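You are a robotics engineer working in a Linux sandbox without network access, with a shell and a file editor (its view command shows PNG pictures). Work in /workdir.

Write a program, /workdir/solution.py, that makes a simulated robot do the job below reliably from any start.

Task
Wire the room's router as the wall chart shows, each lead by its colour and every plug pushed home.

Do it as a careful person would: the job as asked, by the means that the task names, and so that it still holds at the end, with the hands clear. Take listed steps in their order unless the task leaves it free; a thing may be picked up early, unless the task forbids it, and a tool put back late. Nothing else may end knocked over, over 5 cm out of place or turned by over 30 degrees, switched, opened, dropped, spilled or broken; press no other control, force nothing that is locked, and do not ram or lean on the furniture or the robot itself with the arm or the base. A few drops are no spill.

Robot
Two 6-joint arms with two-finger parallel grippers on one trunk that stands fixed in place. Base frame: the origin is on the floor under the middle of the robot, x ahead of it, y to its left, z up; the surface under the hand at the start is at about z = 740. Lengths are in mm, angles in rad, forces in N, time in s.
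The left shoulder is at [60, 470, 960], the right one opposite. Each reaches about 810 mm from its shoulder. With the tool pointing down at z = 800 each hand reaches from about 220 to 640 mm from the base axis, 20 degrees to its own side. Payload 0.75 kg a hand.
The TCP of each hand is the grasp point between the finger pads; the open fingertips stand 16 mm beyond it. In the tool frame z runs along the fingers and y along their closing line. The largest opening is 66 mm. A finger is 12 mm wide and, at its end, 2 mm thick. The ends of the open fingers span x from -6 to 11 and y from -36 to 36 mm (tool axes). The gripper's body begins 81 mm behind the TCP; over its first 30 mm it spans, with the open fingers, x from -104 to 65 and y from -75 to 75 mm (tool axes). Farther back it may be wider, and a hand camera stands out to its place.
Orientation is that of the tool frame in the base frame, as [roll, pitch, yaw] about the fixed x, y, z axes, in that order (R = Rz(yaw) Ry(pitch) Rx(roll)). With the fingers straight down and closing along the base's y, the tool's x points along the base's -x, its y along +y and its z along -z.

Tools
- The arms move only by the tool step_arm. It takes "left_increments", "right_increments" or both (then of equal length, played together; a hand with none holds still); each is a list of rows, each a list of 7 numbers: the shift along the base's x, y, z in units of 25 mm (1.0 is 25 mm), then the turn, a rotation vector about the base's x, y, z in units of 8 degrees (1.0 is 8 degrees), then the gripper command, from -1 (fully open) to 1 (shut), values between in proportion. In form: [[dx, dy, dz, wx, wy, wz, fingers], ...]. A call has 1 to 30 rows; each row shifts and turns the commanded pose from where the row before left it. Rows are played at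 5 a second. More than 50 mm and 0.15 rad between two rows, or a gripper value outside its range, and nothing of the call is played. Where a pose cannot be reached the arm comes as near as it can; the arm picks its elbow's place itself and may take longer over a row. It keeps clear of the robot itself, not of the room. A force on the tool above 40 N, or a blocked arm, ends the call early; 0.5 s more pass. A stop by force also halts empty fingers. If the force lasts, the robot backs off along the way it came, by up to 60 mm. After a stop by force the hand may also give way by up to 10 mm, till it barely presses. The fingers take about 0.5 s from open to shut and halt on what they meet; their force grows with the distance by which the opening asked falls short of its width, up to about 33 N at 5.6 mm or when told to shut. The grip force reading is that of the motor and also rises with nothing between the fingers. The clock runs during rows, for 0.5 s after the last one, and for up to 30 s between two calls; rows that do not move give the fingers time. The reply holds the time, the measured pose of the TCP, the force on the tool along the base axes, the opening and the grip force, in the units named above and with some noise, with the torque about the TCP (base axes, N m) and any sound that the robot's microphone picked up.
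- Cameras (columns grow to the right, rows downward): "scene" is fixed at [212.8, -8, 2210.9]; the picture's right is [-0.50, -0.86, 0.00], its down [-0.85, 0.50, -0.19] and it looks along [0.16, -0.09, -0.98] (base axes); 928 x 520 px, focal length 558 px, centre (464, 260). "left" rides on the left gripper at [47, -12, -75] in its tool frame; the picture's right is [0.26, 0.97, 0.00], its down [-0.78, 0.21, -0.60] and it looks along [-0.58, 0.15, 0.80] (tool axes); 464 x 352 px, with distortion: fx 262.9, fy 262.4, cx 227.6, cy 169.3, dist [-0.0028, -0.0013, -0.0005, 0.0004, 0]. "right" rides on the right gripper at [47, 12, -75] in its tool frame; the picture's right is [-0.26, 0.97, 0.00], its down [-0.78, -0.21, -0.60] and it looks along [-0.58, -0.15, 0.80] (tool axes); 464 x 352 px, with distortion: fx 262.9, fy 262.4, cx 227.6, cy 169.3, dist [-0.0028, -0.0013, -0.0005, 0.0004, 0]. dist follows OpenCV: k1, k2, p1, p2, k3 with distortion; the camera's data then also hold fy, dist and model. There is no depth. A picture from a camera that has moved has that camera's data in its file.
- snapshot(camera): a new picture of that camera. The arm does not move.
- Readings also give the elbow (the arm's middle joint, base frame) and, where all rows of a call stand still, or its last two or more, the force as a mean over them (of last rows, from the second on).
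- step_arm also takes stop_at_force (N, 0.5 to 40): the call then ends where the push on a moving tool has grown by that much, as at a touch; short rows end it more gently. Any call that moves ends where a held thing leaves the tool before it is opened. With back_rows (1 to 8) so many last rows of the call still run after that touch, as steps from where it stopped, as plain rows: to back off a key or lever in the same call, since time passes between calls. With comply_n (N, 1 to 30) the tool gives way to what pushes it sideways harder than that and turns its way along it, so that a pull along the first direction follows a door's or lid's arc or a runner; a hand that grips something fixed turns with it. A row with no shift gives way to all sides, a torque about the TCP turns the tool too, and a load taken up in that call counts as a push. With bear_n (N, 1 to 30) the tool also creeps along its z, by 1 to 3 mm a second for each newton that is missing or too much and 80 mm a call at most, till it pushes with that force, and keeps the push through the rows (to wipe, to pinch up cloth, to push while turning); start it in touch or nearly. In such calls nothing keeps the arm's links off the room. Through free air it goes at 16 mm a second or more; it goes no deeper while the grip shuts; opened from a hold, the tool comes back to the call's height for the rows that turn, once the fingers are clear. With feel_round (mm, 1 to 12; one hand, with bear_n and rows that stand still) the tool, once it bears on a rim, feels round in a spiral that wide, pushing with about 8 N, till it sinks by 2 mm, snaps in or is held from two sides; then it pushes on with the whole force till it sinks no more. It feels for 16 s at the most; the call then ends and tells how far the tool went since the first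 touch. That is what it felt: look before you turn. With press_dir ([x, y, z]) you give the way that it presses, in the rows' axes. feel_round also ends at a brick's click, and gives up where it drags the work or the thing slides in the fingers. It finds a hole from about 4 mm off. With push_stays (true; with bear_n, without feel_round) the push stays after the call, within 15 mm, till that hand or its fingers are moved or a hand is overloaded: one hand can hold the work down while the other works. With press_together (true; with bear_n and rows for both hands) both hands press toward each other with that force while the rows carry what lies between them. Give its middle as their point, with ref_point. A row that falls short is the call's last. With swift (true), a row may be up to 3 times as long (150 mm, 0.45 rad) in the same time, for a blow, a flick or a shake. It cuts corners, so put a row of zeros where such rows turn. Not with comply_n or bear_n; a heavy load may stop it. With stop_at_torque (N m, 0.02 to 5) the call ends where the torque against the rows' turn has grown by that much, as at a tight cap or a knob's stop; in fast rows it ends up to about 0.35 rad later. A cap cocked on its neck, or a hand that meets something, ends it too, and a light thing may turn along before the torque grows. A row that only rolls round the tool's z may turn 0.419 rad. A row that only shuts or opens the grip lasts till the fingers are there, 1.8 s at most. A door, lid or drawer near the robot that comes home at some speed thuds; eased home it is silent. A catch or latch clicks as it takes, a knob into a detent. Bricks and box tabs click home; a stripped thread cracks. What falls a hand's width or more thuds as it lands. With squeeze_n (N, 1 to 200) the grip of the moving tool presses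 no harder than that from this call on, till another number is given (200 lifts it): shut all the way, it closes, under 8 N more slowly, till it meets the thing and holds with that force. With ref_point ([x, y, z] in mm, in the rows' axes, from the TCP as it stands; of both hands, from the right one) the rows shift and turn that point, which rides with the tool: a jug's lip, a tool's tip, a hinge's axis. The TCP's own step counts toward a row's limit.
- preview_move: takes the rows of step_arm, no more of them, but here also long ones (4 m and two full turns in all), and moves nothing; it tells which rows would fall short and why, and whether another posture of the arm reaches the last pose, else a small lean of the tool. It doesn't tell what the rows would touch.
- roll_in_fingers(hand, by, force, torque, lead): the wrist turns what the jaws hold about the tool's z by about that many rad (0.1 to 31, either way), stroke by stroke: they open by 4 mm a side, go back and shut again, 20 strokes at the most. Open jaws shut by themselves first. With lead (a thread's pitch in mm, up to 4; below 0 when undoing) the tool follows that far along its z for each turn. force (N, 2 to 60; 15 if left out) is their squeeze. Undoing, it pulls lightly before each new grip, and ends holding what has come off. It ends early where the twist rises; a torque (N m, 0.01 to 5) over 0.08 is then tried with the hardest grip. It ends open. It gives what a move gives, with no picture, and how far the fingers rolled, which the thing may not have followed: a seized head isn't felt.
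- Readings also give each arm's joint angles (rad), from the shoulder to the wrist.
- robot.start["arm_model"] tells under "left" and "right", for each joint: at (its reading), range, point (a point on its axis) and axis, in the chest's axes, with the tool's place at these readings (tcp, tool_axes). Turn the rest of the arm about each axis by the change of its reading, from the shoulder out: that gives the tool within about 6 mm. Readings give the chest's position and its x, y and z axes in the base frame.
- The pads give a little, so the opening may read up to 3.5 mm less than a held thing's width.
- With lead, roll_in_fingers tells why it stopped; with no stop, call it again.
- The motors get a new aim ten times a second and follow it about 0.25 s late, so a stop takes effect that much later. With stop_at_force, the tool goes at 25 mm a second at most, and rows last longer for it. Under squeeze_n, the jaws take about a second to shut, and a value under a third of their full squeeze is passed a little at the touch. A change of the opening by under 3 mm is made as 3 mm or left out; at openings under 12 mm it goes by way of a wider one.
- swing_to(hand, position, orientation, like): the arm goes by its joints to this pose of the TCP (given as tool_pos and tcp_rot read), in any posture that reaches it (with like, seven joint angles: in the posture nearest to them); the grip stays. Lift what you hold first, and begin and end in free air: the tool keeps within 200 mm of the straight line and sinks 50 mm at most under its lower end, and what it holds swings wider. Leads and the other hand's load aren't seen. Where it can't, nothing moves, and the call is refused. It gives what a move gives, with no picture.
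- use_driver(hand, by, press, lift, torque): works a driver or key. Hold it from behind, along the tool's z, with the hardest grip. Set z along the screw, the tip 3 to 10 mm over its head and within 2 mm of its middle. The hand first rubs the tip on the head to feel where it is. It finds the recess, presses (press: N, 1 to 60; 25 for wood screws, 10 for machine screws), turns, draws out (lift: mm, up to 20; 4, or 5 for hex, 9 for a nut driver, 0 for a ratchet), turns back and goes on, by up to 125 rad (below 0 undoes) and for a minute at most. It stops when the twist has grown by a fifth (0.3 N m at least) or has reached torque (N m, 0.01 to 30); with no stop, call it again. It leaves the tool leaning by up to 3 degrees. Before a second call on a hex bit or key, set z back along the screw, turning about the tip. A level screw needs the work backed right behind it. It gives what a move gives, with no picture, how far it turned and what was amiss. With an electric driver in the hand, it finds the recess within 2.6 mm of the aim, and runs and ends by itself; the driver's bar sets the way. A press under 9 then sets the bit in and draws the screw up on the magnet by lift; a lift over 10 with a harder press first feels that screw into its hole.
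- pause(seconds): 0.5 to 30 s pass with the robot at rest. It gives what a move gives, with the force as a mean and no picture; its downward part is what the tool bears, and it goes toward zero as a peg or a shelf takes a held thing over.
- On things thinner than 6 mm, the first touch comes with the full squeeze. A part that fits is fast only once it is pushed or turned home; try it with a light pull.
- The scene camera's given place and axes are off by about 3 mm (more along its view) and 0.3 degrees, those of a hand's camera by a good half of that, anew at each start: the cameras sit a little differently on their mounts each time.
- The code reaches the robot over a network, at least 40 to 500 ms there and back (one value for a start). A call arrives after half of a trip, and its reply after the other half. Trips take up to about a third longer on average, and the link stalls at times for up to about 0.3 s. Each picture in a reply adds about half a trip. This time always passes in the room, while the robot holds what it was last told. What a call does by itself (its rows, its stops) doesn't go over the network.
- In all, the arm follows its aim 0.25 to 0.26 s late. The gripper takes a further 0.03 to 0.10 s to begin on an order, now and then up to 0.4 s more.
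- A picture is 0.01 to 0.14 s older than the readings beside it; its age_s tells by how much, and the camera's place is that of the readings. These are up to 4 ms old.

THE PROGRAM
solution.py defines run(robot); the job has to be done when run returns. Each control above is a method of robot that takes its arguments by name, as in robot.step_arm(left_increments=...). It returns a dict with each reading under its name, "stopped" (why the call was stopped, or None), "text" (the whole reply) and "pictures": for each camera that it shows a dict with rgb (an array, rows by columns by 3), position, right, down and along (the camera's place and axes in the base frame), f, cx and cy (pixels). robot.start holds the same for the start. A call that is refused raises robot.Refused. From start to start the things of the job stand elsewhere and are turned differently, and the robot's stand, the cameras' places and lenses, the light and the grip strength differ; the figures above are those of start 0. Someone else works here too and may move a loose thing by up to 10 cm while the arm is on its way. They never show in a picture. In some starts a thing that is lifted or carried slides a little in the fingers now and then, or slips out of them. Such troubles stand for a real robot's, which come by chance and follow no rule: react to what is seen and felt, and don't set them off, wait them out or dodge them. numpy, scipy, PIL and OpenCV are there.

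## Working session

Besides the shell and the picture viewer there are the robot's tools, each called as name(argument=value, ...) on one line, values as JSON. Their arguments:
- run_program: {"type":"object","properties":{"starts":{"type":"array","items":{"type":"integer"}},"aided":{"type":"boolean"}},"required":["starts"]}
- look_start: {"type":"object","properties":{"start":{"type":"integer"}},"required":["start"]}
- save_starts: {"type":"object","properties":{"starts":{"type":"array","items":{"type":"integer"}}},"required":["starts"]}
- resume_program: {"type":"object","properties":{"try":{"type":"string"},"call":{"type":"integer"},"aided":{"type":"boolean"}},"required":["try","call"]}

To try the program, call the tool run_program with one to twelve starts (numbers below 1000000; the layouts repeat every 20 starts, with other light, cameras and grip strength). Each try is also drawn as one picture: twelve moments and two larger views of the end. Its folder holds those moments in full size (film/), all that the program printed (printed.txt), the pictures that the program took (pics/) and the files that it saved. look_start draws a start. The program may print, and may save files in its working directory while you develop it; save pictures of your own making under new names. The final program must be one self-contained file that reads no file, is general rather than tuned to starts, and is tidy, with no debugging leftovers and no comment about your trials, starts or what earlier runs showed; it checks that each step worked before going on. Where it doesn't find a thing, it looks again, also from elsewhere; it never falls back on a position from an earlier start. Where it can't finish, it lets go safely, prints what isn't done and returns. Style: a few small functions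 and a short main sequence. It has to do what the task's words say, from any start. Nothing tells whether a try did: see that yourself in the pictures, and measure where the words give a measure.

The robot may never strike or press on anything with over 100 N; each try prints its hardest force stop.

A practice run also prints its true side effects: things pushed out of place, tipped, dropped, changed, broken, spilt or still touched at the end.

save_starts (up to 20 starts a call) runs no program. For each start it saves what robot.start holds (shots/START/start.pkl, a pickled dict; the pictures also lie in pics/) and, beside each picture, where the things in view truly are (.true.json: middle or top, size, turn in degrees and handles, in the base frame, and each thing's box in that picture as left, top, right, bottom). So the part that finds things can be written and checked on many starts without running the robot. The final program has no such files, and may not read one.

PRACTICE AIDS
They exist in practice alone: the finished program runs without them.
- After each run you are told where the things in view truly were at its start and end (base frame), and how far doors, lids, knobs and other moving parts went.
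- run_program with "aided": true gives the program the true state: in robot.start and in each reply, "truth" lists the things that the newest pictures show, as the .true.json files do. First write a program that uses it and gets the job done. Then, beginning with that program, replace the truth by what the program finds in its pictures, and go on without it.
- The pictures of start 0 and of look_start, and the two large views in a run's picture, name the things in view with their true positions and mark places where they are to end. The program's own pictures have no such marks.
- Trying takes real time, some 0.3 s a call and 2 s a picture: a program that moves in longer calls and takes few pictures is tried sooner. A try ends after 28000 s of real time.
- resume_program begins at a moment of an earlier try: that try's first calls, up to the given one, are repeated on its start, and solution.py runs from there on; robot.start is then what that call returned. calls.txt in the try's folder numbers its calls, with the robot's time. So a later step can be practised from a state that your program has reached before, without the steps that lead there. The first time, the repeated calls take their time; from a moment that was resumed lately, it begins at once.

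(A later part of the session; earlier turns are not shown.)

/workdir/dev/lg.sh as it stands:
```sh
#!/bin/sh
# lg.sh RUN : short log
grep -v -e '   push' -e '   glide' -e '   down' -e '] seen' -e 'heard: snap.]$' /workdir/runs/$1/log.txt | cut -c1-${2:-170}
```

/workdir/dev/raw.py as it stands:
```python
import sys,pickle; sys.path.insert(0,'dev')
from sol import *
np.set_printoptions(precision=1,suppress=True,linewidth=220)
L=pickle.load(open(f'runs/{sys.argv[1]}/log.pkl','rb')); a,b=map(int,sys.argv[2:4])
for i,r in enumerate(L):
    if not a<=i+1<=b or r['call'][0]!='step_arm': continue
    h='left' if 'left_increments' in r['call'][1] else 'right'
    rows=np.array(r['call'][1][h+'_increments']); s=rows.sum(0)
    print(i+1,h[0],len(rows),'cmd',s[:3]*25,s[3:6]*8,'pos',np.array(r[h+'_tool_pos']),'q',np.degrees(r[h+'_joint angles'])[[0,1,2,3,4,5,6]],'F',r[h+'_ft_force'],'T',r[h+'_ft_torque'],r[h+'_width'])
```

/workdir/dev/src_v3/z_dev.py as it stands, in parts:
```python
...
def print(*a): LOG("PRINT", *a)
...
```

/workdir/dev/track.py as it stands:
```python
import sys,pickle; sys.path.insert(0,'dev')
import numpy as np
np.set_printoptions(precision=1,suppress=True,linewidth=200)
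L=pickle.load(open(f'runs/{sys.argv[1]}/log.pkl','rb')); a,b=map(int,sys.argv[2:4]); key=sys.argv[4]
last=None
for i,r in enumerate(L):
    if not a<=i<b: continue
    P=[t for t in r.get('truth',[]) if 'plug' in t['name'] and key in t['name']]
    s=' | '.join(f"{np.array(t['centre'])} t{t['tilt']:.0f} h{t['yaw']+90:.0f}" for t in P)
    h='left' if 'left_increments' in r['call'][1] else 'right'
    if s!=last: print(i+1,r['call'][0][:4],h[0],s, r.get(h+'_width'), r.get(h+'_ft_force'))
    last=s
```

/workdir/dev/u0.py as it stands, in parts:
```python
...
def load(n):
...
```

```bash
cd /workdir; cp -r src dev/src_v4; sh dev/lg.sh 019_start34 190 | grep -e PRINT -e PART -e CROSS -e WALK -e PLAN -e pushed -e '   -> ' -e TEXT -e seat; for s in 36 33 21 22; do echo == $s; grep PRINT runs/019_start$s/log.txt; done
```

```text
[58 105] CROSS [460, 463, 462, 461] [('green', 'black', 1, [0.31, 0.23])]
[66 130] PLAN green left [-94.2 244.4] 24 -3 20
[73 144]    ->  [-90.  357.5   7. ] 17
[88 171] PLAN green left [-41.7 141.4] 0 -3 20
[95 187]    ->  [-90.  287.5   7. ] 22
[128 243] CROSS [461, 463, 461, 461] []
[128 243] WALK black
[138 277] PLAN black left [-120.3  155.7] -10 -3 20
[145 291]    ->  Socket(device='power supply', word='DC', y=215) [-65. 215.   7.]
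[172 339] seat power supply DC 15 [ 0.6 -0.4  0. ] 0.46 [ 0.5 -1.5  0. ] -3 0.53
[181 366] pushed 27 [30.  -0.8 -0.1] [-8.1  2.4  4.9] []
[190 382] PLAN black right [-143.3   33.4] -34 -3 20
[197 398]    ->  Socket(device='router', word='DC', y=28) [-65.  28.   7.]
[224 448] seat router DC 15 [ 1.  -0.9  0. ] 0.8 [ 1.1 -0.9  0. ] 0 0.8
[224 448] WALK blue
[236 472] PLAN blue right [-89.8 -59.2] 24 -3 40
[244 487]    ->  [-80.  147.5   7. ] 30
[264 529] PLAN blue right [ -39.5 -159.3] -34 -3 20
[271 542]    ->  [-90.   87.5   7. ] 30
[290 582] PLAN blue left [-91.   86.4] 32 -3 20
[298 597]    ->  Socket(device='router', word='NET', y=84) [-65.  84.   7.]
[325 648] seat router NET 20 [-0.2 -0.1  0. ] 0.89 [-0.2 -0.1  0. ] 0 0.89
[329 653] WALK yellow
[338 670] PLAN yellow right [-126.7 -247.1] 16 -3 10
[345 684]    ->  Socket(device='router', word='TV', y=-84) [-65. -84.   7.]
[374 740] seat router TV 15 [-0.7 -0.8  0. ] 0.85 [-0.6 -0.8  0. ] 0 0.84
[378 746] PLAN yellow right [ -88.3 -351.7] -44 -3 15
[386 762]    ->  Socket(device='TV receiver', word='TV', y=-360) [ -65. -360.    7.]
[397 783] PRINT the yellow plug does not sit well between the fingers
[405 796] seat TV receiver TV 15 [4. 4. 0.] 0.0 [-13.5  -9.5   0. ] 15 0.0
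[422 822] PLAN yellow right [ -84.3 -371. ] -48 -3 15
[430 839]    ->  Socket(device='TV receiver', word='TV', y=-360) [ -55. -370.    7.]
[457 886] seat TV receiver TV 15 [0.  0.4 0. ] 0.67 [0.1 0.4 0. ] 0 0.66
[457 886] WALK green
[470 910] PLAN green left [-88.2 287.7] 28 -3 20
[477 924]    ->  [-100.    37.5    7. ] -30
[503 974] PLAN green left [-89.6 351.1] 40 -3 20
[510 987]    ->  [-130.    97.5    7. ] -30
[528 1025] PLAN green right [-107.1   23.5] -16 -3 20
[535 1040]    ->  [ -90.  -212.5    7. ] -30
[536 1043] TEXT ['heard: thud']
[539 1050] TEXT ['heard: pop, pop']
[607 1164] PLAN green right [-83.1  81.2] 42 -8 20
[615 1186]    ->  Socket(device='router', word='AP', y=-28) [-65. -28.   7.]
[640 1237] TEXT ['stopped in row 11 (right hand): the arm was blocked; the commanded pose is now the measured one']
[640 1237] pushed 27 [13.1 -0.3 -1.1] [-3.3 -3.9  1.7] []
[663 1284] seat router AP 15 [ 0.1 -0.7  0. ] 0.76 [ 0.3 -0.7  0. ] 0 0.75
[667 1289] PLAN green right [ -68.8 -229.5] -32 -3 20
[674 1304]    ->  Socket(device='access point', word='AP', y=-215) [ -55. -215.    7.]
[702 1354] seat access point AP 15 [-0.9 -0.4  0. ] 0.87 [-0.8 -0.4  0. ] 0 0.87
[702 1354] WALK black
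[702 1354] WALK blue
[712 1371] PLAN blue right [-33.9 139.3] 52 -8 30
[720 1388]    ->  [-150.   147.5    7. ] 1
[742 1428] PLAN blue left [-142.   153.4] 38 -3 20
[750 1445]    ->  Socket(device='data outlet', word='NET', y=345) [-65. 345.   7.]
[773 1493] pushed 27 [11.6  0.4 -1.5] [-8.9  2.3  5. ] []
[794 1529] seat data outlet NET 15 [-1.1 -1.   0. ] 0.82 [-1.2 -0.6  0. ] 3 0.85
[796 1531] seat data outlet NET 15 [-0.8 -0.8  0. ] 0.8 [-1.1 -0.4  0. ] 3 0.86
[805 1555] pushed 27 [27.5 -0.8 -0.6] [-11.3   3.4   6.5] []
[811 1567] seat router NET 20 [-1.7 -1.9  0. ] 0.84 [-1.7 -1.4  0. ] 3 0.89
[821 1595] TEXT ['stopped in row 11 (left hand): the arm was blocked; the commanded pose is now the measured one']
[822 1598] TEXT ['stopped in row 12 (left hand): the arm was blocked; the commanded pose is now the measured one']
[822 1598] pushed 27 [27.6 -1.1 -1. ] [ 3.8 -4.9  4.4] []
[830 1615] seat router AP 15 [-0.6  1.1  0. ] 0.79 [-0.7  0.6  0. ] -3 0.85
[839 1642] TEXT ['stopped in row 11 (right hand): the arm was blocked; the commanded pose is now the measured one']
[839 1642] pushed 27 [27.9  0.4 -0.9] [-2.4 -2.8  5.5] []
[847 1655] seat access point AP 15 [-0.9  0.   0. ] 0.85 [-0.8  0.   0. ] 0 0.85
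[849 1658] seat router TV 15 [-0.2 -0.7  0. ] 0.84 [-0.3 -0.7  0. ] 0 0.83
[851 1663] seat TV receiver TV 15 [-0.8  0.7  0. ] 0.65 [-0.7  0.7  0. ] 0 0.64
[854 1670] seat power supply DC 15 [-4. -4.  0.] 0.0 [-10.5  -2.7   0. ] 12 0.23
[857 1679] seat router DC 15 [-2.5 -4.   0. ] 0.0 [-1.3 -4.6  0. ] 3 0.31
[862 1690] PRINT the fingers are 0.0 mm apart, so the black plug is not between them
[883 1722] PLAN black right [ -10.  -256.5] -28 -8 25
[889 1741] PRINT the fingers are 0.0 mm apart, so the black plug is not between them
[914 1780] PLAN black right [  -9.6 -256.2] -26 -8 20
[922 1804] PRINT the fingers are 0.0 mm apart, so the black plug is not between them
[947 1843] PLAN black right [  -9.8 -256.4] -28 -8 25
[954 1864]    ->  Socket(device='router', word='DC', y=28) [-105.   -2.    7.]
[982 1918] seat router DC 15 [ 1.7 -0.9  0. ] 0.68 [ 1.7 -0.9  0. ] 0 0.68
[1038 2018] PLAN black left [-129.2    3.4] -18 -8 20
[1040 2030] PRINT the black plug is no longer where it was
[1081 2108] PLAN black left [-128.3    4.1] -16 -8 20
[1083 2113] PRINT the black plug is no longer where it was
[1140 2215] PLAN black left [-131.7    4. ] -18 -8 20
[1142 2228] PRINT the black plug is no longer where it was
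[1201 2338] PLAN black left [-129.5    3.5] -18 -8 20
[1209 2355] PRINT the fingers are 2.3 mm apart, so the black plug is not between them
[1250 2431] PLAN black left [-130.     7.1] -8 -8 20
[1257 2444] PRINT the fingers are 2.0 mm apart, so the black plug is not between them
[1298 2519] PLAN black left [-127.1    6.2] -6 -8 20
[1305 2533] PRINT the fingers are 2.6 mm apart, so the black plug is not between them
[1313 2550] PRINT not done: the black plug is not home in the DC socket of the power supply
== 36
[596 1000] PRINT the blue plug does not sit well between the fingers
== 33
[334 608] PRINT the yellow plug does not sit well between the fingers
[710 1258] PRINT the blue plug does not sit well between the fingers
== 21
[415 778] PRINT the right arm was stopped: stopped in row 7 (right hand): the held thing left the tool; the commanded pose is now the measured one
== 22
[111 184] PRINT the fingers are 4.9 mm apart, so the green plug is not between them
```

View /workdir/runs/019_start34/film.png

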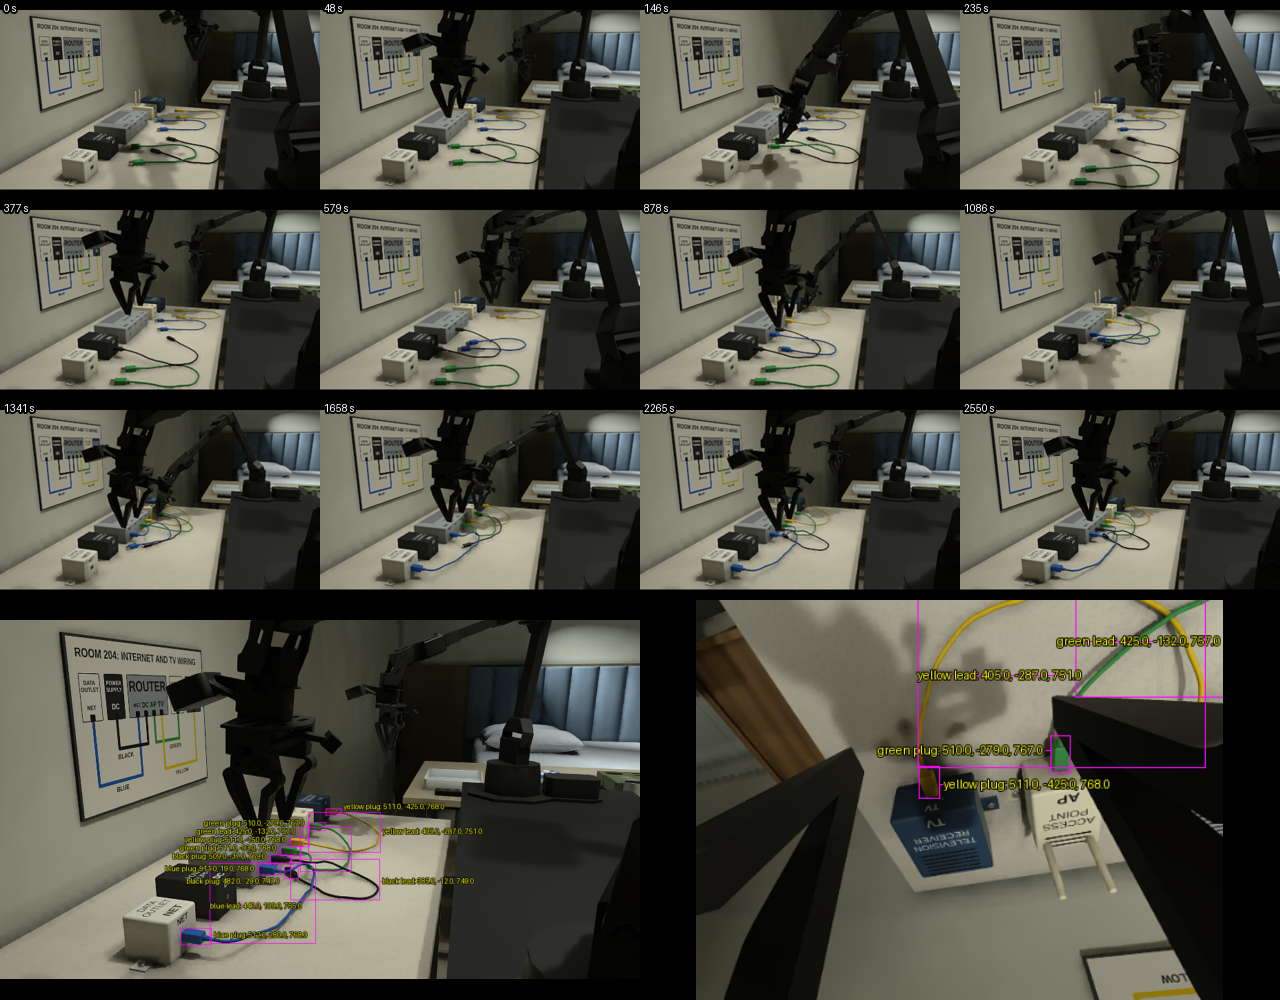

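```bash
cd /workdir; cat dev/top.py; python dev/top.py 019_start34 2 457:470 481:503 514:528 540:607; python dev/track.py 019_start34 468 545 green | head -60
```

```text
# top.py RUN cols a:b a:b ... : top-down mosaic of the open-hand pictures between calls a and b
import sys; sys.path.insert(0,'dev')
from rl import *
def mosaic(R,a,b,step=1.0):
    G=grid(np.array([-130,10,3.0]),-Y,-X,450,170,step); tot=np.zeros(G.shape,np.float32); w=np.zeros(G.shape[:2],np.float32)
    for i in R.files:
        if not a<=i+1<=b: continue
        h=list(R.L[i]['pictures'])[0]; j=i
        while R.L[j]['call'][0]!='step_arm': j-=1
        if R.L[j][h+'_width']<60: continue
        v=R.view(i); m=v.sample(v.clear(),G); e=v.pose()[0]; m=(m>.99)/(np.linalg.norm(G-e,axis=2)/200)**12
        tot+=v.sample(v.rgb/v.calibration.white*190,G)*m[...,None]; w+=m
    im=np.ascontiguousarray(np.clip(tot/np.maximum(w,1e-9)[...,None],0,255).astype(np.uint8)); cv2.putText(im,f'{a}-{b}',(5,20),0,.6,(255,0,0),2); return im
if __name__=='__main__':
    R=Run(sys.argv[1]); sheet([mosaic(R,*map(int,s.split(':'))) for s in sys.argv[3:]],int(sys.argv[2]))
469 step l [436. 291. 747.] t90 h18 | [438. 223. 747.] t90 h28 65.7 [-3.7, 5.6, -1.4]
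477 step l [436. 291. 747.] t90 h18 | [439. 223. 748.] t90 h27 14.9 [-1.6, 1.6, 1.9]
478 step l [435. 291. 747.] t90 h14 | [430. 224. 817.] t90 h28 14.9 [3.0, -2.2, -3.8]
479 step l [436. 288. 747.] t90 h37 | [429. -28. 809.] t89 h-30 14.9 [-5.0, 7.6, -0.1]
480 step l [436. 287. 747.] t90 h40 | [419. -23. 764.] t89 h-31 14.9 [0.2, 0.7, 1.6]
481 step l [436. 287. 747.] t90 h40 | [419. -20. 763.] t89 h-30 14.9 [1.2, -2.5, -2.2]
482 step l [436. 287. 747.] t90 h40 | [419. -22. 767.] t89 h-30 14.9 [0.5, -0.1, -2.7]
483 step l [436. 287. 747.] t90 h40 | [426. -30. 769.] t91 h-30 14.9 [-5.1, 7.0, 1.4]
484 step l [436. 287. 747.] t90 h40 | [426. -29. 762.] t91 h-30 14.9 [0.3, -1.0, 1.8]
485 step l [436. 287. 747.] t90 h40 | [426. -29. 753.] t90 h-30 14.9 [-5.3, 7.6, 2.2]
486 step l [436. 287. 747.] t90 h40 | [426. -33. 751.] t90 h-31 14.9 [-4.1, 4.8, 4.3]
487 step l [436. 287. 747.] t90 h40 | [426. -34. 750.] t91 h-31 14.9 [3.1, -7.4, 7.1]
488 step l [436. 287. 747.] t90 h40 | [429. -33. 752.] t91 h-31 14.9 [-3.8, 4.8, 0.1]
489 step l [436. 287. 747.] t90 h40 | [426. -37. 753.] t87 h-36 28.1 [0.1, -2.1, -0.2]
490 step l [436. 287. 747.] t90 h40 | [423. -40. 753.] t87 h-44 27.7 [4.8, -7.3, -3.6]
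510 step l [437. 286. 747.] t90 h39 | [423. -40. 753.] t87 h-44 14.9 [-3.3, 1.7, 1.1]
511 step l [428. 287. 817.] t90 h39 | [423. -40. 753.] t87 h-44 14.9 [3.9, -2.1, -3.5]
512 step l [399.  32. 811.] t89 h-31 | [423. -40. 753.] t87 h-44 14.9 [-2.6, 4.8, 0.6]
513 step l [389.  38. 766.] t90 h-31 | [423. -40. 753.] t87 h-44 14.9 [-2.3, 2.1, 2.3]
514 step l [393.  34. 754.] t90 h-30 | [423. -40. 753.] t87 h-44 14.9 [-2.8, 5.0, 1.6]
515 step l [396.  33. 747.] t90 h-30 | [419. -42. 748.] t87 h-17 14.9 [-4.2, 5.4, 3.9]
516 step l [398.  31. 747.] t91 h-30 | [419. -42. 748.] t86 h-16 14.9 [-0.4, -0.8, 3.9]
517 step l [398.  31. 748.] t87 h-31 | [418. -42. 748.] t87 h-16 27.7 [0.3, -1.8, -0.1]
535 step r [399.  31. 748.] t87 h-32 | [433. -48. 750.] t86 h-25 14.9 [-0.2, -2.8, 1.5]
536 step r [417.  30. 748.] t88 h-21 | [447. -58. 818.] t91 h-15 3.6 [12.8, 10.5, -7.7]
537 step r [418.  30. 748.] t87 h-21 | [447. -58. 822.] t91 h-15 3.6 [14.9, 8.5, -11.0]
538 step r [418.  30. 748.] t87 h-21 | [445. -58. 823.] t91 h-15 3.6 [15.3, 5.6, -12.6]
539 step r [441.  21. 748.] t87 h32 | [ 424. -255.  842.] t90 h-24 3.6 [4.0, 3.7, -1.6]
540 step r [443.  18. 748.] t87 h42 | [ 457. -291.  832.] t91 h-27 3.6 [-3.5, -2.8, 1.0]
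541 step r [443.  18. 748.] t88 h43 | [ 450. -286.  781.] t90 h-26 3.6 [0.8, 0.1, 1.7]
542 step r [443.  18. 748.] t88 h43 | [ 454. -290.  765.] t90 h-27 3.6 [-4.0, -1.8, 2.0]
543 step r [443.  18. 748.] t88 h43 | [ 457. -289.  758.] t90 h-27 3.6 [-2.9, -2.3, 2.1]
544 step r [443.  18. 748.] t88 h43 | [ 459. -289.  754.] t90 h-27 3.6 [-4.4, -1.4, 3.1]
545 step r [443.  18. 747.] t88 h43 | [ 459. -290.  753.] t90 h-30 27.7 [-1.2, -0.8, 1.4]
```

View /workdir/view/m.png

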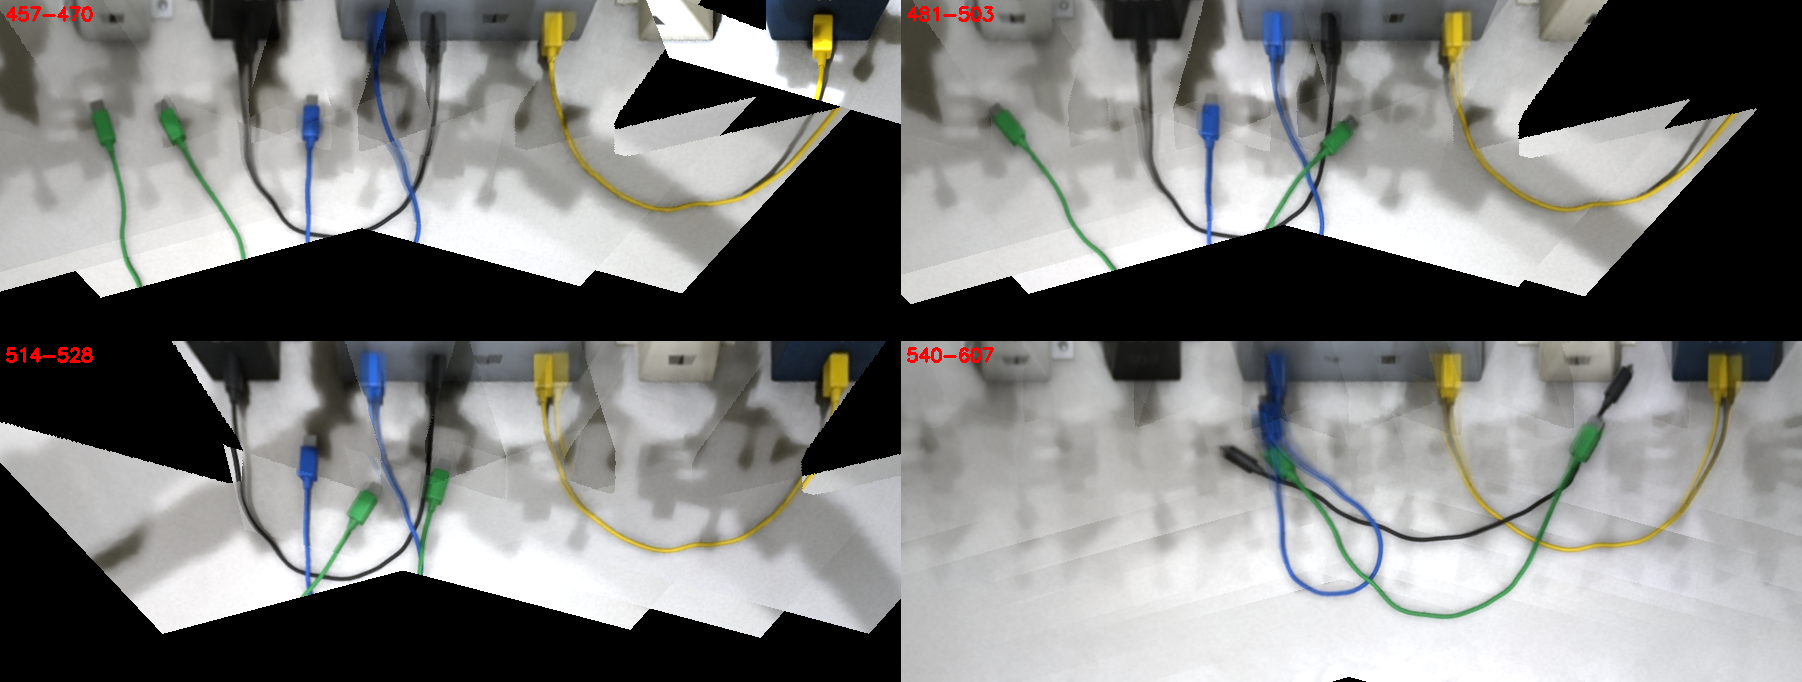

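```bash
cd /workdir; grep -E '^\[(46[89]|47[0-9]|48[0-9]|49[01]|52[6-9]|53[0-9]) ' runs/019_start34/log.txt | cut -c1-200; cat dev/pics.py dev/track.py dev/rl.py
```

```text
[470 910] PLAN green left [-88.2 287.7] 28 -3 20
[472 914] watch [-1.   0.6  0. ] 0.0 0.86 0.9
[473 917]    down 26 [0.8 0.2 1. ] [-2.7  2.8  2.5]
[474 918]    down 12 [-0.4  1.2 -0.2] [-3.2  3.   2.1]
[475 920]    down 4 [-0.6 -0.1  0.9] [-3.7  2.6  1.6]
[476 922]    down 0 [ 0.7 -0.7  1.3] [-3.   2.3  1.8]
[477 924] took 14.9 [-1.8  0.  13.4]
[477 924]    ->  [-100.    37.5    7. ] -30
[482 936]    down 26 [4.1 1.3 4.9] [ 0.5 -0.1 -2.7]
[484 940]    down 12 [-3.3 -1.8 -1.5] [ 0.3 -1.   1.8]
[485 941]    down 4 [-1.  -2.  -1.1] [-5.3  7.6  2.2]
[487 944]    down 0 [-2.7 -5.7 -1.6] [ 3.1 -7.4  7.1]
[491 952] seen green 0 []
[528 1025] PLAN green right [-107.1   23.5] -16 -3 20
[530 1030] watch [ 0.6 -0.6  0. ] 0.0 0.86 0.88
[531 1033]    down 26 [ 2.1 -1.5  0.8] [-4.5 -6.1  1.9]
[532 1035]    down 12 [ 0.7  2.8 -0.3] [-5.3 -5.9  1. ]
[533 1037]    down 4 [-1.6 -0.2  0.9] [0.5 1.3 1.7]
[534 1038]    down 0 [-0.7  0.1 -0.3] [-3.7 -3.5  2.1]
[535 1040] took 14.9 [-1.4 -0.  14.6]
[535 1040]    ->  [ -90.  -212.5    7. ] -30
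[536 1043] TEXT ['heard: thud']
[539 1050] TEXT ['heard: pop, pop']
# pics.py RUN cols scale i1 i2 ... : sheet of the snapshots nearest to these calls
import sys; sys.path.insert(0,'dev')
from rl import *
R=Run(sys.argv[1]); ims=[]
for a in sys.argv[4:]:
    i=min(R.files,key=lambda k:abs(k+1-int(a))); im=overlay(R.view(i),[])
    cv2.putText(im,str(i+1),(5,20),0,.6,(255,255,0),2); ims.append(im)
sheet(ims,int(sys.argv[2]),scale=float(sys.argv[3]))
import sys,pickle; sys.path.insert(0,'dev')
import numpy as np
np.set_printoptions(precision=1,suppress=True,linewidth=200)
L=pickle.load(open(f'runs/{sys.argv[1]}/log.pkl','rb')); a,b=map(int,sys.argv[2:4]); key=sys.argv[4]
last=None
for i,r in enumerate(L):
    if not a<=i<b: continue
    P=[t for t in r.get('truth',[]) if 'plug' in t['name'] and key in t['name']]
    s=' | '.join(f"{np.array(t['centre'])} t{t['tilt']:.0f} h{t['yaw']+90:.0f}" for t in P)
    h='left' if 'left_increments' in r['call'][1] else 'right'
    if s!=last: print(i+1,r['call'][0][:4],h[0],s, r.get(h+'_width'), r.get(h+'_ft_force'))
    last=s
# load a run: L = replies with pictures attached lazily
import sys,pickle,glob,os,json; sys.path.insert(0,'/workdir/dev')
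from sol import *
np.set_printoptions(precision=1,suppress=True,linewidth=200)
class Run:
    def __init__(s,name):
        s.dir=f'/workdir/runs/{name}'; s.L=pickle.load(open(s.dir+'/log.pkl','rb'))
        fs=sorted((f for f in glob.glob(s.dir+'/pics/*.png') if not os.path.basename(f).startswith('000')),key=lambda f:int(os.path.basename(f).split('_')[0]))
        idx=[i for i,r in enumerate(s.L) if r['call'][0]=='snapshot']
        s.files=dict(zip(idx,fs)); s.n=(len(idx),len(fs))
    def start(s):
        if os.path.exists(s.dir+'/st.pkl'): return pickle.load(open(s.dir+'/st.pkl','rb'))
        n=int(s.dir.split('start')[-1])
        return pickle.load(open(f'/workdir/shots/{n%20}/start.pkl','rb'))
    def cal(s,h,i):
        r=s.L[[k for k in s.files if h in s.L[k]['pictures']][0]]
        k=[k for k in s.files if h in s.L[k]['pictures']][0]
        st=dict(s.L[k-1]); st['pictures']=r['pictures']
        c=Calibration(h,st); c.values[:]=s.L[min(i+1,len(s.L)-1)]['cal'][h]
        if 'white' in s.L[0]: c.white=s.L[min(i+1,len(s.L)-1)]['white'][h]
        return c
    def view(s,i):
        h=list(s.L[i]['pictures'])[0]
        return View(s.cal(h,i),dict(s.L[i]['pictures'][h],rgb=cv2.imread(s.files[i])[...,::-1]))
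def overlay(v,P,gain=True):
    im=np.ascontiguousarray(np.clip(v.rgb*220/np.percentile(v.rgb,97),0,255).astype(np.uint8))
    for p in P:
        for so in plug_solids(p.colour)[0]:
            cv2.polylines(im,[cv2.convexHull((v.project(p.place+so@turn(2,np.radians(p.heading)).T)*16).astype(np.int32))],True,(255,0,0),1,cv2.LINE_AA,4)
    im=np.ascontiguousarray(im[::-1,::-1])
    for p in P: cv2.putText(im,'%.2f'%p.score,tuple((np.array([463,351])-v.project(p.place)+[12,0]).astype(int)),0,.45,(255,0,255),1)
    return im
def sheet(ims,cols,name='m.png',scale=1):
    H=max(i.shape[0] for i in ims);W=max(i.shape[1] for i in ims)
    M=np.zeros((-(-len(ims)//cols)*H,cols*W,3),np.uint8)
    for k,i in enumerate(ims): M[k//cols*H:k//cols*H+i.shape[0],k%cols*W:k%cols*W+i.shape[1]]=i
    if scale!=1: M=cv2.resize(M,None,fx=scale,fy=scale,interpolation=cv2.INTER_CUBIC if scale>1 else cv2.INTER_AREA)
    cv2.imwrite('/workdir/view/'+name,M[...,::-1])
```

```bash
cd /workdir; python dev/pics.py 019_start34 3 1.3 472 528 530; python dev/track.py 019_start34 528 540 black;  python dev/track.py 019_start34 528 540 green; python dev/raw.py 019_start34 530 540
```

```text
529 step r [510. 150. 768.] t90 h0 | [510. -37. 767.] t92 h0 65.7 [-3.3, -5.9, 0.2]
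535 step r [510. 150. 768.] t90 h0 | [510. -37. 768.] t91 h0 14.9 [-0.2, -2.8, 1.5]
536 step r [510. 150. 768.] t90 h0 | [508. -39. 773.] t77 h2 3.6 [12.8, 10.5, -7.7]
537 step r [510. 150. 768.] t90 h0 | [509. -39. 773.] t75 h2 3.6 [14.9, 8.5, -11.0]
538 step r [510. 150. 768.] t90 h0 | [508. -39. 774.] t74 h2 3.6 [15.3, 5.6, -12.6]
539 step r [454.  70. 748.] t94 h47 | [ 440. -282.  762.] t26 h2 3.6 [4.0, 3.7, -1.6]
540 step r [441.  56. 748.] t94 h61 | [ 497. -299.  761.] t35 h-2 3.6 [-3.5, -2.8, 1.0]
529 step r [398.  31. 748.] t87 h-31 | [418. -42. 748.] t87 h-16 65.7 [-3.3, -5.9, 0.2]
535 step r [399.  31. 748.] t87 h-32 | [433. -48. 750.] t86 h-25 14.9 [-0.2, -2.8, 1.5]
536 step r [417.  30. 748.] t88 h-21 | [447. -58. 818.] t91 h-15 3.6 [12.8, 10.5, -7.7]
537 step r [418.  30. 748.] t87 h-21 | [447. -58. 822.] t91 h-15 3.6 [14.9, 8.5, -11.0]
538 step r [418.  30. 748.] t87 h-21 | [445. -58. 823.] t91 h-15 3.6 [15.3, 5.6, -12.6]
539 step r [441.  21. 748.] t87 h32 | [ 424. -255.  842.] t90 h-24 3.6 [4.0, 3.7, -1.6]
540 step r [443.  18. 748.] t87 h42 | [ 457. -291.  832.] t91 h-27 3.6 [-3.5, -2.8, 1.0]
531 r 6 cmd [ 35.2  -8.7 -36. ] [ 0.8  0.8 -0.4] pos [407.9 -49.8 783.9] q [ 56.9  49.4   0.   67.7 -20.6  62.   88. ] F [-4.5, -6.1, 1.9] T [-0.13, -0.01, -0.06] 27.7
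532 r 4 cmd [  6.9  -0.2 -12.4] [ 0.1 -0.3  0.4] pos [414.2 -47.2 771.3] q [ 56.5  51.4   0.   66.3 -20.8  60.7  87.7] F [-5.3, -5.9, 1.0] T [-0.11, 0.1, -0.07] 27.7
533 r 5 cmd [  0.2  -6.9 -12.9] [-0.9  0.6 -0.1] pos [418.2 -51.5 763. ] q [ 55.9  52.2   0.   66.6 -21.1  59.7  87.5] F [0.5, 1.3, 1.7] T [-0.15, 0.04, -0.03] 27.7
534 r 3 cmd [2.  4.5 0.2] [ 0.6 -0.3 -0.4] pos [418.2 -51.2 759.9] q [ 55.9  52.8   0.   66.1 -21.   59.9  87.6] F [-3.7, -3.5, 2.1] T [-0.08, -0.01, 0.02] 27.7
535 r 5 cmd [0. 0. 0.] [0. 0. 0.] pos [418.6 -51.1 759.7] q [ 55.9  52.8   0.   66.1 -20.9  59.8  87.7] F [-0.2, -2.8, 1.5] T [-0.14, 0.05, -0.03] 14.9
536 r 8 cmd [-10.6   0.2  82. ] [ 0.9 -0.1  0. ] pos [420.1 -60.5 822.4] q [ 55.2  45.8   0.   66.7 -19.9  66.4  85.4] F [12.8, 10.5, -7.7] T [-0.08, -0.05, 0.05] 3.6
537 r 3 cmd [-12.3   9.7   7.1] [0.8 0.1 1.1] pos [419.5 -60.3 826. ] q [ 55.2  45.2   0.   67.1 -19.8  66.3  85.5] F [14.9, 8.5, -11.0] T [0.04, -0.18, 0.14] 3.6
538 r 3 cmd [-11.7   9.5   3.5] [0.4 0.2 1.4] pos [418.4 -60.4 827.4] q [ 55.3  45.    0.   67.2 -19.6  66.5  85.5] F [15.3, 5.6, -12.6] T [0.06, -0.17, 0.11] 3.6
539 r 19 cmd [  15.  -224.7    0.3] [  0.   -0.9 -13.1] pos [ 398.  -252.1  847.1] q [ 41.   17.5   0.  111.9 -23.   47.1  88.5] F [4.0, 3.7, -1.6] T [-0.06, 0.12, -0.04] 3.6
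540 r 5 cmd [ 34.4 -32.3 -17.8] [-2.   0.1 -3.7] pos [ 431.1 -285.3  836.4] q [ 34.9  20.5   0.  110.  -25.1  46.1  87.6] F [-3.5, -2.8, 1.0] T [0.01, 0.02, -0.03] 3.6
```

View /workdir/view/m.png

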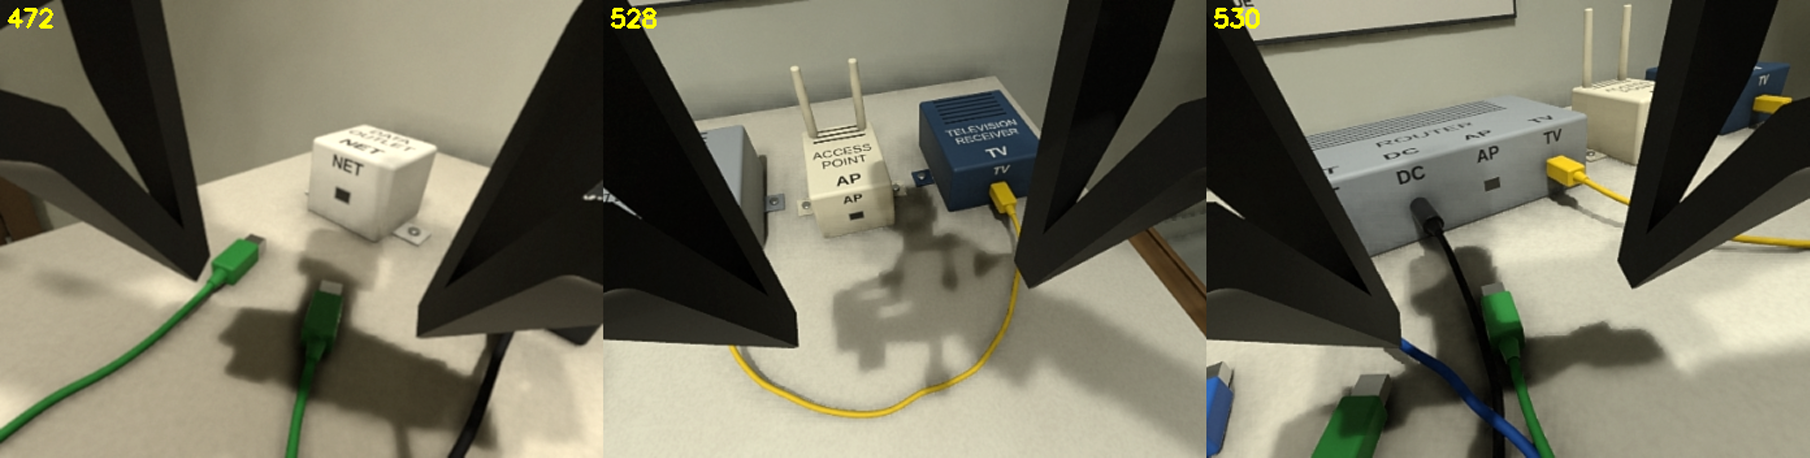

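```bash
cd /workdir; f(){ echo "== $1"; python - "$@" <<'P'
import sys,re
run,a,b=sys.argv[1],int(sys.argv[2]),int(sys.argv[3])
for l in open(f'runs/{run}/log.txt'):
    m=re.match(r'\[(\d+) ',l)
    if m and a<=int(m[1])<=b and 'seen' not in l: print(l.rstrip()[:150])
P
python dev/track.py $1 $2 $3 $4; }; f 019_start34 378 397 yellow; f 019_start36 578 596 blue; f 019_start33 316 334 yellow;  f 019_start33 692 710 blue
```

```text
== 019_start34
[378 746] PLAN yellow right [ -88.3 -351.7] -44 -3 15
[381 752] watch [-0.2 -0.6  0. ] 0.0 0.83 0.88
[382 755]    down 26 [0.  0.1 1.2] [-3.8 -1.6  1.9]
[383 757]    down 12 [-0.6 -1.4  1.1] [-3.6 -0.1  2.3]
[384 758]    down 4 [-0.7 -1.2  1.3] [-4.2 -1.2  2.8]
[385 760]    down 0 [ 1.  -0.7  1.1] [-3.  -0.1  1.8]
[386 762] took 14.9 [-3.   0.  12.8]
[386 762]    ->  Socket(device='TV receiver', word='TV', y=-360) [ -65. -360.    7.]
[389 770]    down 26 [-0.5 -0.3  1.4] [ 0.8 -0.3  2.1]
[390 771]    down 13 [-0.5 -0.4  2.1] [-3.4  0.   1.3]
[391 773]    down 5 [0.3 0.9 1.1] [-3.9  0.1  1.8]
[393 777]    down 0 [-1.6  1.3  0.5] [-2.4 -0.6  3.3]
[397 783] held [ 1.6 -1.3  0. ] 0.2
[397 783] PRINT the yellow plug does not sit well between the fingers
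379 step r [ 511. -150.  768.] t90 h0 | [ 437. -418.  747.] t90 h-45 65.7 [-4.1, -1.9, 1.0]
386 step r [ 511. -150.  768.] t90 h0 | [ 438. -418.  747.] t90 h-44 14.9 [-2.8, -1.3, 1.6]
387 step r [ 511. -150.  768.] t90 h0 | [ 428. -418.  817.] t90 h-44 14.9 [4.2, 0.6, -3.0]
388 step r [ 511. -150.  768.] t90 h0 | [ 462. -424.  815.] t89 h-1 14.9 [-3.8, 0.4, 0.3]
389 step r [ 511. -150.  768.] t90 h0 | [ 455. -426.  773.] t90 h0 14.9 [0.8, -0.3, 2.1]
390 step r [ 511. -150.  768.] t90 h0 | [ 459. -426.  760.] t90 h-1 14.9 [-3.4, 0.0, 1.3]
391 step r [ 511. -150.  768.] t90 h0 | [ 460. -424.  752.] t90 h-1 14.9 [-3.9, 0.1, 1.8]
392 step r [ 511. -150.  768.] t90 h0 | [ 467. -428.  747.] t90 h-27 20.1 [-3.3, -0.3, 2.7]
393 step r [ 511. -150.  768.] t90 h0 | [ 470. -429.  747.] t90 h-28 20.1 [-2.4, -0.6, 3.3]
394 step r [ 511. -150.  768.] t90 h0 | [ 476. -427.  747.] t91 h-9 14.9 [-3.0, -0.4, 2.4]
395 step r [ 511. -150.  768.] t90 h0 | [ 474. -427.  774.] t90 h-7 14.9 [5.0, 0.6, -4.6]
396 step r [ 511. -150.  768.] t90 h0 | [ 453. -428.  774.] t90 h-7 14.9 [5.6, -0.3, -2.7]
== 019_start36
[579 971] watch [-0.5 -0.1  0. ] 0.0 0.89 0.88
[580 973]    down 26 [2.2 2.3 2.8] [-0.1  0.8  1.8]
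[581 974]    down 12 [ 0.3  1.7 -0. ] [-1.3  2.5  2. ]
[582 976]    down 4 [-0.6 -0.7  3.7] [-6.6  9.3  0.8]
[583 977]    down 0 [0.3 2.1 3. ] [ 2.5 -4.4  4. ]
[584 979] took 15.0 [-1.6 -0.   9.6]
[584 979]    ->  Socket(device='data outlet', word='NET', y=345) [-65. 345.   7.]
[587 987]    down 26 [ 1.4  2.2 -2. ] [ 1.  -0.8  2. ]
[589 990]    down 13 [-1.4 -0.1  0.4] [-0.5  0.5 -3.6]
[590 992]    down 5 [-1.5 -0.9  0.7] [-4.   4.1  0.8]
[592 995]    down 0 [-0.1 -1.6 -0.9] [-4.8  3.1  3.3]
[596 1000] held [-4.2  1.4  0. ] 0.19
[596 1000] PRINT the blue plug does not sit well between the fingers
579 snap r [429.  18. 747.] t90 h39 | [511. -81. 768.] t90 h0 None None
584 step l [428.  19. 748.] t91 h37 | [511. -81. 768.] t90 h0 15.0 [2.3, -2.4, 2.5]
585 step l [418.  23. 813.] t91 h37 | [511. -81. 768.] t90 h0 15.0 [7.6, -11.5, -3.1]
586 step l [461. 178. 823.] t92 h0 | [511. -81. 768.] t90 h0 14.7 [5.3, -5.4, -2.3]
587 step l [452. 183. 778.] t94 h1 | [511. -81. 768.] t90 h0 14.7 [1.0, -0.8, 2.0]
588 step l [453. 182. 759.] t93 h0 | [511. -81. 768.] t90 h0 14.7 [-4.4, 2.9, 2.1]
589 step l [459. 180. 763.] t94 h-1 | [511. -81. 768.] t90 h0 14.7 [-0.5, 0.5, -3.6]
590 step l [461. 179. 755.] t94 h0 | [511. -81. 768.] t90 h0 14.7 [-4.0, 4.1, 0.8]
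591 step l [468. 183. 747.] t90 h26 | [511. -81. 768.] t90 h0 20.3 [-0.5, 0.4, -0.3]
592 step l [469. 183. 747.] t90 h27 | [511. -81. 768.] t90 h0 20.3 [-4.8, 3.1, 3.3]
593 step l [475. 180. 747.] t91 h11 | [511. -81. 768.] t90 h0 15.4 [-3.9, 2.8, 2.0]
594 step l [474. 185. 772.] t90 h11 | [511. -81. 768.] t90 h0 15.4 [6.1, -4.0, -2.6]
595 step l [455. 185. 774.] t91 h11 | [511. -81. 768.] t90 h0 15.4 [5.5, -3.3, -2.6]
== 019_start33
[318 577] watch [-0.3 -0.1  0. ] 0.0 0.88 0.9
[319 579]    down 26 [ 1.8 -0.2  0.6] [-2.3 -1.1  1.5]
[320 581]    down 12 [-0.1  1.9  0.6] [-2.8 -1.8  2.6]
[321 583]    down 4 [ 1.1 -1.1  1.1] [-0.4  0.6  2. ]
[322 584]    down 0 [-1.3  0.6  0.4] [-2.6 -1.2  1.4]
[323 586] took 15.0 [-0.2 -0.  13.3]
[323 586]    ->  Socket(device='TV receiver', word='TV', y=-360) [ -45. -360.    7.]
[326 594]    down 26 [ 4.  -0.6  2.8] [0.4 0.3 1.8]
[327 596]    down 13 [-0.6 -0.1  2.6] [-2.5 -0.3  2.6]
[328 598]    down 5 [ 2.5 -0.2  3.4] [-1.   0.4  1.4]
[330 602]    down 0 [-2.  -0.1  1.1] [-1.9 -0.3  2.7]
[334 608] held [11.6 -0.8  0. ] 0.35
[334 608] PRINT the yellow plug does not sit well between the fingers
317 step r [ 511. -150.  768.] t90 h0 | [ 377. -307.  747.] t90 h-28 66.0 [-2.9, -1.4, 0.9]
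323 step r [ 511. -150.  768.] t90 h0 | [ 378. -306.  748.] t91 h-27 15.0 [-2.0, 0.0, 1.7]
324 step r [ 511. -150.  768.] t90 h0 | [ 370. -307.  819.] t91 h-27 15.0 [2.4, 2.0, -2.1]
325 step r [ 511. -150.  768.] t90 h0 | [ 482. -422.  815.] t91 h1 15.0 [-2.8, 0.3, 1.1]
326 step r [ 511. -150.  768.] t90 h0 | [ 468. -426.  770.] t90 h1 15.0 [0.4, 0.3, 1.8]
327 step r [ 511. -150.  768.] t90 h0 | [ 477. -426.  759.] t91 h1 15.0 [-2.5, -0.3, 2.6]
328 step r [ 511. -150.  768.] t90 h0 | [ 477. -425.  749.] t91 h1 15.0 [-1.0, 0.4, 1.4]
329 step r [ 511. -150.  768.] t90 h0 | [ 487. -430.  747.] t90 h-23 20.1 [-0.5, -0.1, 1.8]
330 step r [ 511. -150.  768.] t90 h0 | [ 491. -430.  747.] t90 h-25 18.9 [-1.9, -0.3, 2.7]
331 step r [ 511. -150.  768.] t90 h0 | [ 497. -427.  748.] t92 h-4 15.0 [-0.9, -0.1, 2.4]
332 step r [ 511. -150.  768.] t90 h0 | [ 494. -425.  772.] t92 h-3 15.0 [2.9, 0.1, -3.8]
333 step r [ 511. -150.  768.] t90 h0 | [ 452. -428.  775.] t92 h-4 15.0 [4.2, 1.4, -3.1]
== 019_start33
[692 1228] label [ 0.   0.1 -0.1]
[694 1231]    glide [ 0.2  0.2 -0.5] [-5.7  2.8  1. ]
[695 1232]    glide [ 0.2  0.3 -0. ] [-4.3  1.7  0.7]
[696 1234]    glide [-0.4  0.1 -0.4] [-4.5  1.2  2.1]
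[697 1235]    glide [-1.3 -0.8 -0.9] [-7.8  2.1  2.1]
[697 1235] poke (0, 1.3) [ 1.6 -0.7 -1.1]
[698 1238]    push 14 [ 1.7 -0.8 -1.4] [-8.2  0.   3.4]
[699 1241]    push 21 [ 1.9 -1.  -1.7] [-12.7   2.9   3.8]
[699 1241] pushed 21 [ 1.9 -1.  -1.7] [-12.7   2.9   3.8] []
[702 1246]    down 26 [-0.1 -0.8 -0.2] [ 4.9 -2.4 -3.5]
[703 1247]    down 13 [ 0.9 -1.4  1.1] [-3.3  2.5  2.5]
[704 1249]    down 5 [0.1 1.  0.5] [-3.7  0.9  2.8]
[706 1253]    down 0 [-3.  -0.1 -0.6] [-2.   0.5  2.7]
[710 1258] held [-1.3  1.4  0. ] 0.2
[710 1258] PRINT the blue plug does not sit well between the fingers
693 step l [484. 281. 769.] t90 h3 | [511.  19. 768.] t90 h0 15.0 [-3.3, 2.1, 1.2]
694 step l [487. 282. 769.] t90 h3 | [511.  19. 768.] t90 h0 15.0 [-5.7, 2.8, 1.0]
695 step l [491. 282. 770.] t90 h3 | [511.  19. 768.] t90 h0 15.0 [-4.3, 1.7, 0.7]
696 step l [494. 281. 769.] t90 h3 | [511.  19. 768.] t90 h0 15.0 [-4.5, 1.2, 2.1]
697 step l [499. 281. 769.] t90 h3 | [511.  19. 768.] t90 h0 15.0 [-7.8, 2.1, 2.1]
698 step l [499. 280. 769.] t90 h4 | [511.  19. 768.] t90 h0 15.0 [-8.2, 0.0, 3.4]
699 step l [499. 280. 769.] t90 h5 | [511.  19. 768.] t90 h0 15.0 [-12.7, 2.9, 3.8]
701 step l [477. 282. 770.] t90 h4 | [511.  19. 768.] t90 h0 15.0 [5.0, -2.7, -2.8]
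702 step l [465. 281. 774.] t90 h4 | [511.  19. 768.] t90 h0 15.0 [4.9, -2.4, -3.5]
703 step l [469. 280. 759.] t90 h4 | [511.  19. 768.] t90 h0 15.0 [-3.3, 2.5, 2.5]
704 step l [472. 282. 752.] t90 h4 | [511.  19. 768.] t90 h0 15.0 [-3.7, 0.9, 2.8]
705 step l [472. 287. 747.] t90 h30 | [511.  19. 768.] t90 h0 20.1 [-0.1, -0.1, -0.1]
706 step l [474. 287. 747.] t90 h32 | [511.  19. 768.] t90 h0 20.1 [-2.0, 0.5, 2.7]
707 step l [479. 283. 747.] t90 h10 | [511.  19. 768.] t90 h0 14.7 [-2.0, 1.2, 3.4]
708 step l [476. 285. 774.] t90 h11 | [511.  19. 768.] t90 h0 14.7 [4.3, -2.1, -4.3]
709 step l [455. 282. 775.] t90 h10 | [511.  19. 768.] t90 h0 14.7 [5.1, -2.7, -3.5]
```

```bash
cd /workdir; cat > dev/s1.py <<'P'
# stats of settles: shift of the plug in the grip, per socket
import sys,pickle,glob,re,numpy as np
np.set_printoptions(precision=1,suppress=True,linewidth=200)
rows={}
for d in sum([sorted(glob.glob(f'runs/{r}_start*')) for r in sys.argv[1:]],[]):
    L=pickle.load(open(d+'/log.pkl','rb')); T=open(d+'/log.txt').read().split('\n')
    sock={}
    cur=None; col=None; marks=[]
    for l in T:
        m=re.match(r'\[(\d+) \d+\] (.*)',l)
        if not m: continue
        if m[2].startswith('PLAN'): col=m[2].split()[1]; marks.append((int(m[1]),col,None))
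        s=re.search(r"->  Socket\(device='(.*?)', word='(.*?)'",m[2])
        if s: marks.append((int(m[1]),col,s[1]+' '+s[2]))
    for i,r in enumerate(L):
        if r['call'][0]!='step_arm': continue
        k=list(r['call'][1])[0]; h=k.split('_')[0]; g=r['call'][1][k][0][6]
        if 0.35<g<0.5 and r['call'][1][k][0][:6]==[0]*6 and L[i-1].get(h+'_width',99)<17:
            _,col,s=[m for m in marks if m[0]<=i][-1]
            j=i
            while j<len(L) and not(L[j]['call'][0]=='step_arm' and list(L[j]['call'][1].values())[0][0][6]==1): j+=1
            if j>=len(L): continue
            def P(r):
                tp=np.array(r[h+'_tool_pos']); c=[t for t in r.get('truth',[]) if t['name']==col+' plug']
                if not c: return None
                t=min(c,key=lambda t:np.linalg.norm(np.array(t['centre'])-tp)); return np.r_[np.array(t['centre'])-tp,t['yaw']+90,t['tilt']-90]
            a,b,c=P(L[i-1]),P(L[j-1]),P(L[j])
            if a is None or b is None or c is None: continue
            rows.setdefault(s,[]).append((round(c[0]-a[0]),round(b[3]),round(c[3]),round(a[4]),round(c[4])))
for s,v in rows.items(): print(s,'(dx,h open,h shut,pitch before,after)\n  ',' '.join(','.join(map(str,x)) for x in v))
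P
python dev/s1.py 018 019
```

```text
power supply DC (dx,h open,h shut,pitch before,after)
   -2,4,0,0,0 -2,1,0,0,0 -3,0,1,0,1 -2,4,0,0,0 -2,2,-1,1,0 0,8,0,1,1 -1,-2,0,1,1 -3,7,-1,0,-1 4,15,-1,1,1 1,7,0,1,1 1,-1,1,1,0 5,18,1,-1,1
router DC (dx,h open,h shut,pitch before,after)
   3,-15,0,0,0 6,-18,2,0,1 1,-14,0,0,2 0,-15,0,1,-1 1,-16,0,0,2 6,-17,2,0,2 3,-18,0,0,1 5,-17,-1,1,2 1,-17,0,-4,1 1,-16,0,1,2 0,-15,0,1,0 -1,16,1,-1,-4 1,-10,1,0,-1
router NET (dx,h open,h shut,pitch before,after)
   2,14,-1,-2,0 -2,13,2,-3,0 -2,3,0,1,0 -2,3,2,-1,-2 -2,11,-1,0,0 -4,13,1,-2,1 -4,2,1,0,1 -3,10,1,-3,0 -2,11,2,0,0 0,13,-1,-3,-1 -3,11,1,-4,-2 -2,11,-2,-1,0
router TV (dx,h open,h shut,pitch before,after)
   1,6,1,0,1 2,16,2,1,0 -2,-4,1,1,-1 10,23,-1,0,5 -1,8,-1,0,1 5,21,3,1,-1 3,16,3,0,1 7,21,0,0,-1 -1,1,-1,1,1 0,6,-1,0,1 -3,-6,0,0,0 -2,13,0,1,0 -2,10,1,0,0
TV receiver TV (dx,h open,h shut,pitch before,after)
   5,-15,-2,0,3 8,-19,-2,-1,1 14,-29,-13,1,3 1,-14,1,1,0 2,-4,-1,1,0 11,-29,-10,1,0 2,-14,0,1,1 9,-22,-4,1,2 -4,7,1,0,0 11,-22,-2,1,2 6,-15,-1,1,1 14,-25,-4,1,2 9,-22,-1,0,2 12,-28,-9,0,1 7,-21,-2,1,0 8,-21,-3,2,0
router AP (dx,h open,h shut,pitch before,after)
   -2,-9,1,-2,1 0,0,0,-1,0 0,-13,-1,1,1 -2,1,0,-1,0 5,-16,-2,0,-1 -3,0,-2,-1,1 5,-15,-1,2,0 -1,0,0,-1,0 6,-16,0,0,1 -1,14,1,0,1 5,15,-1,2,2 2,1,-1,0,-2 -3,-6,-2,-1,0
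access point AP (dx,h open,h shut,pitch before,after)
   -1,-8,-1,-1,-1 -2,-8,-2,-1,1 -2,-10,-1,0,0 0,-10,-1,-1,1 0,-11,1,-2,0 -1,-11,0,-1,1 -3,-8,0,-1,0 -2,-9,1,-2,0 -2,-13,-1,1,-1 -2,-2,-1,0,-1 0,-13,-1,-2,-3 4,-12,-2,-2,0
data outlet NET (dx,h open,h shut,pitch before,after)
   10,23,5,0,0 4,21,1,0,3 3,17,-2,1,0 5,22,3,-1,2 12,23,-2,0,0 9,22,3,0,0 11,24,1,2,1 0,16,-1,0,1 7,21,0,0,3 12,22,3,-1,0 2,32,10,0,0 6,21,1,0,1 2,15,1,-2,-3 12,27,11,4,1 10,24,1,1,3
```

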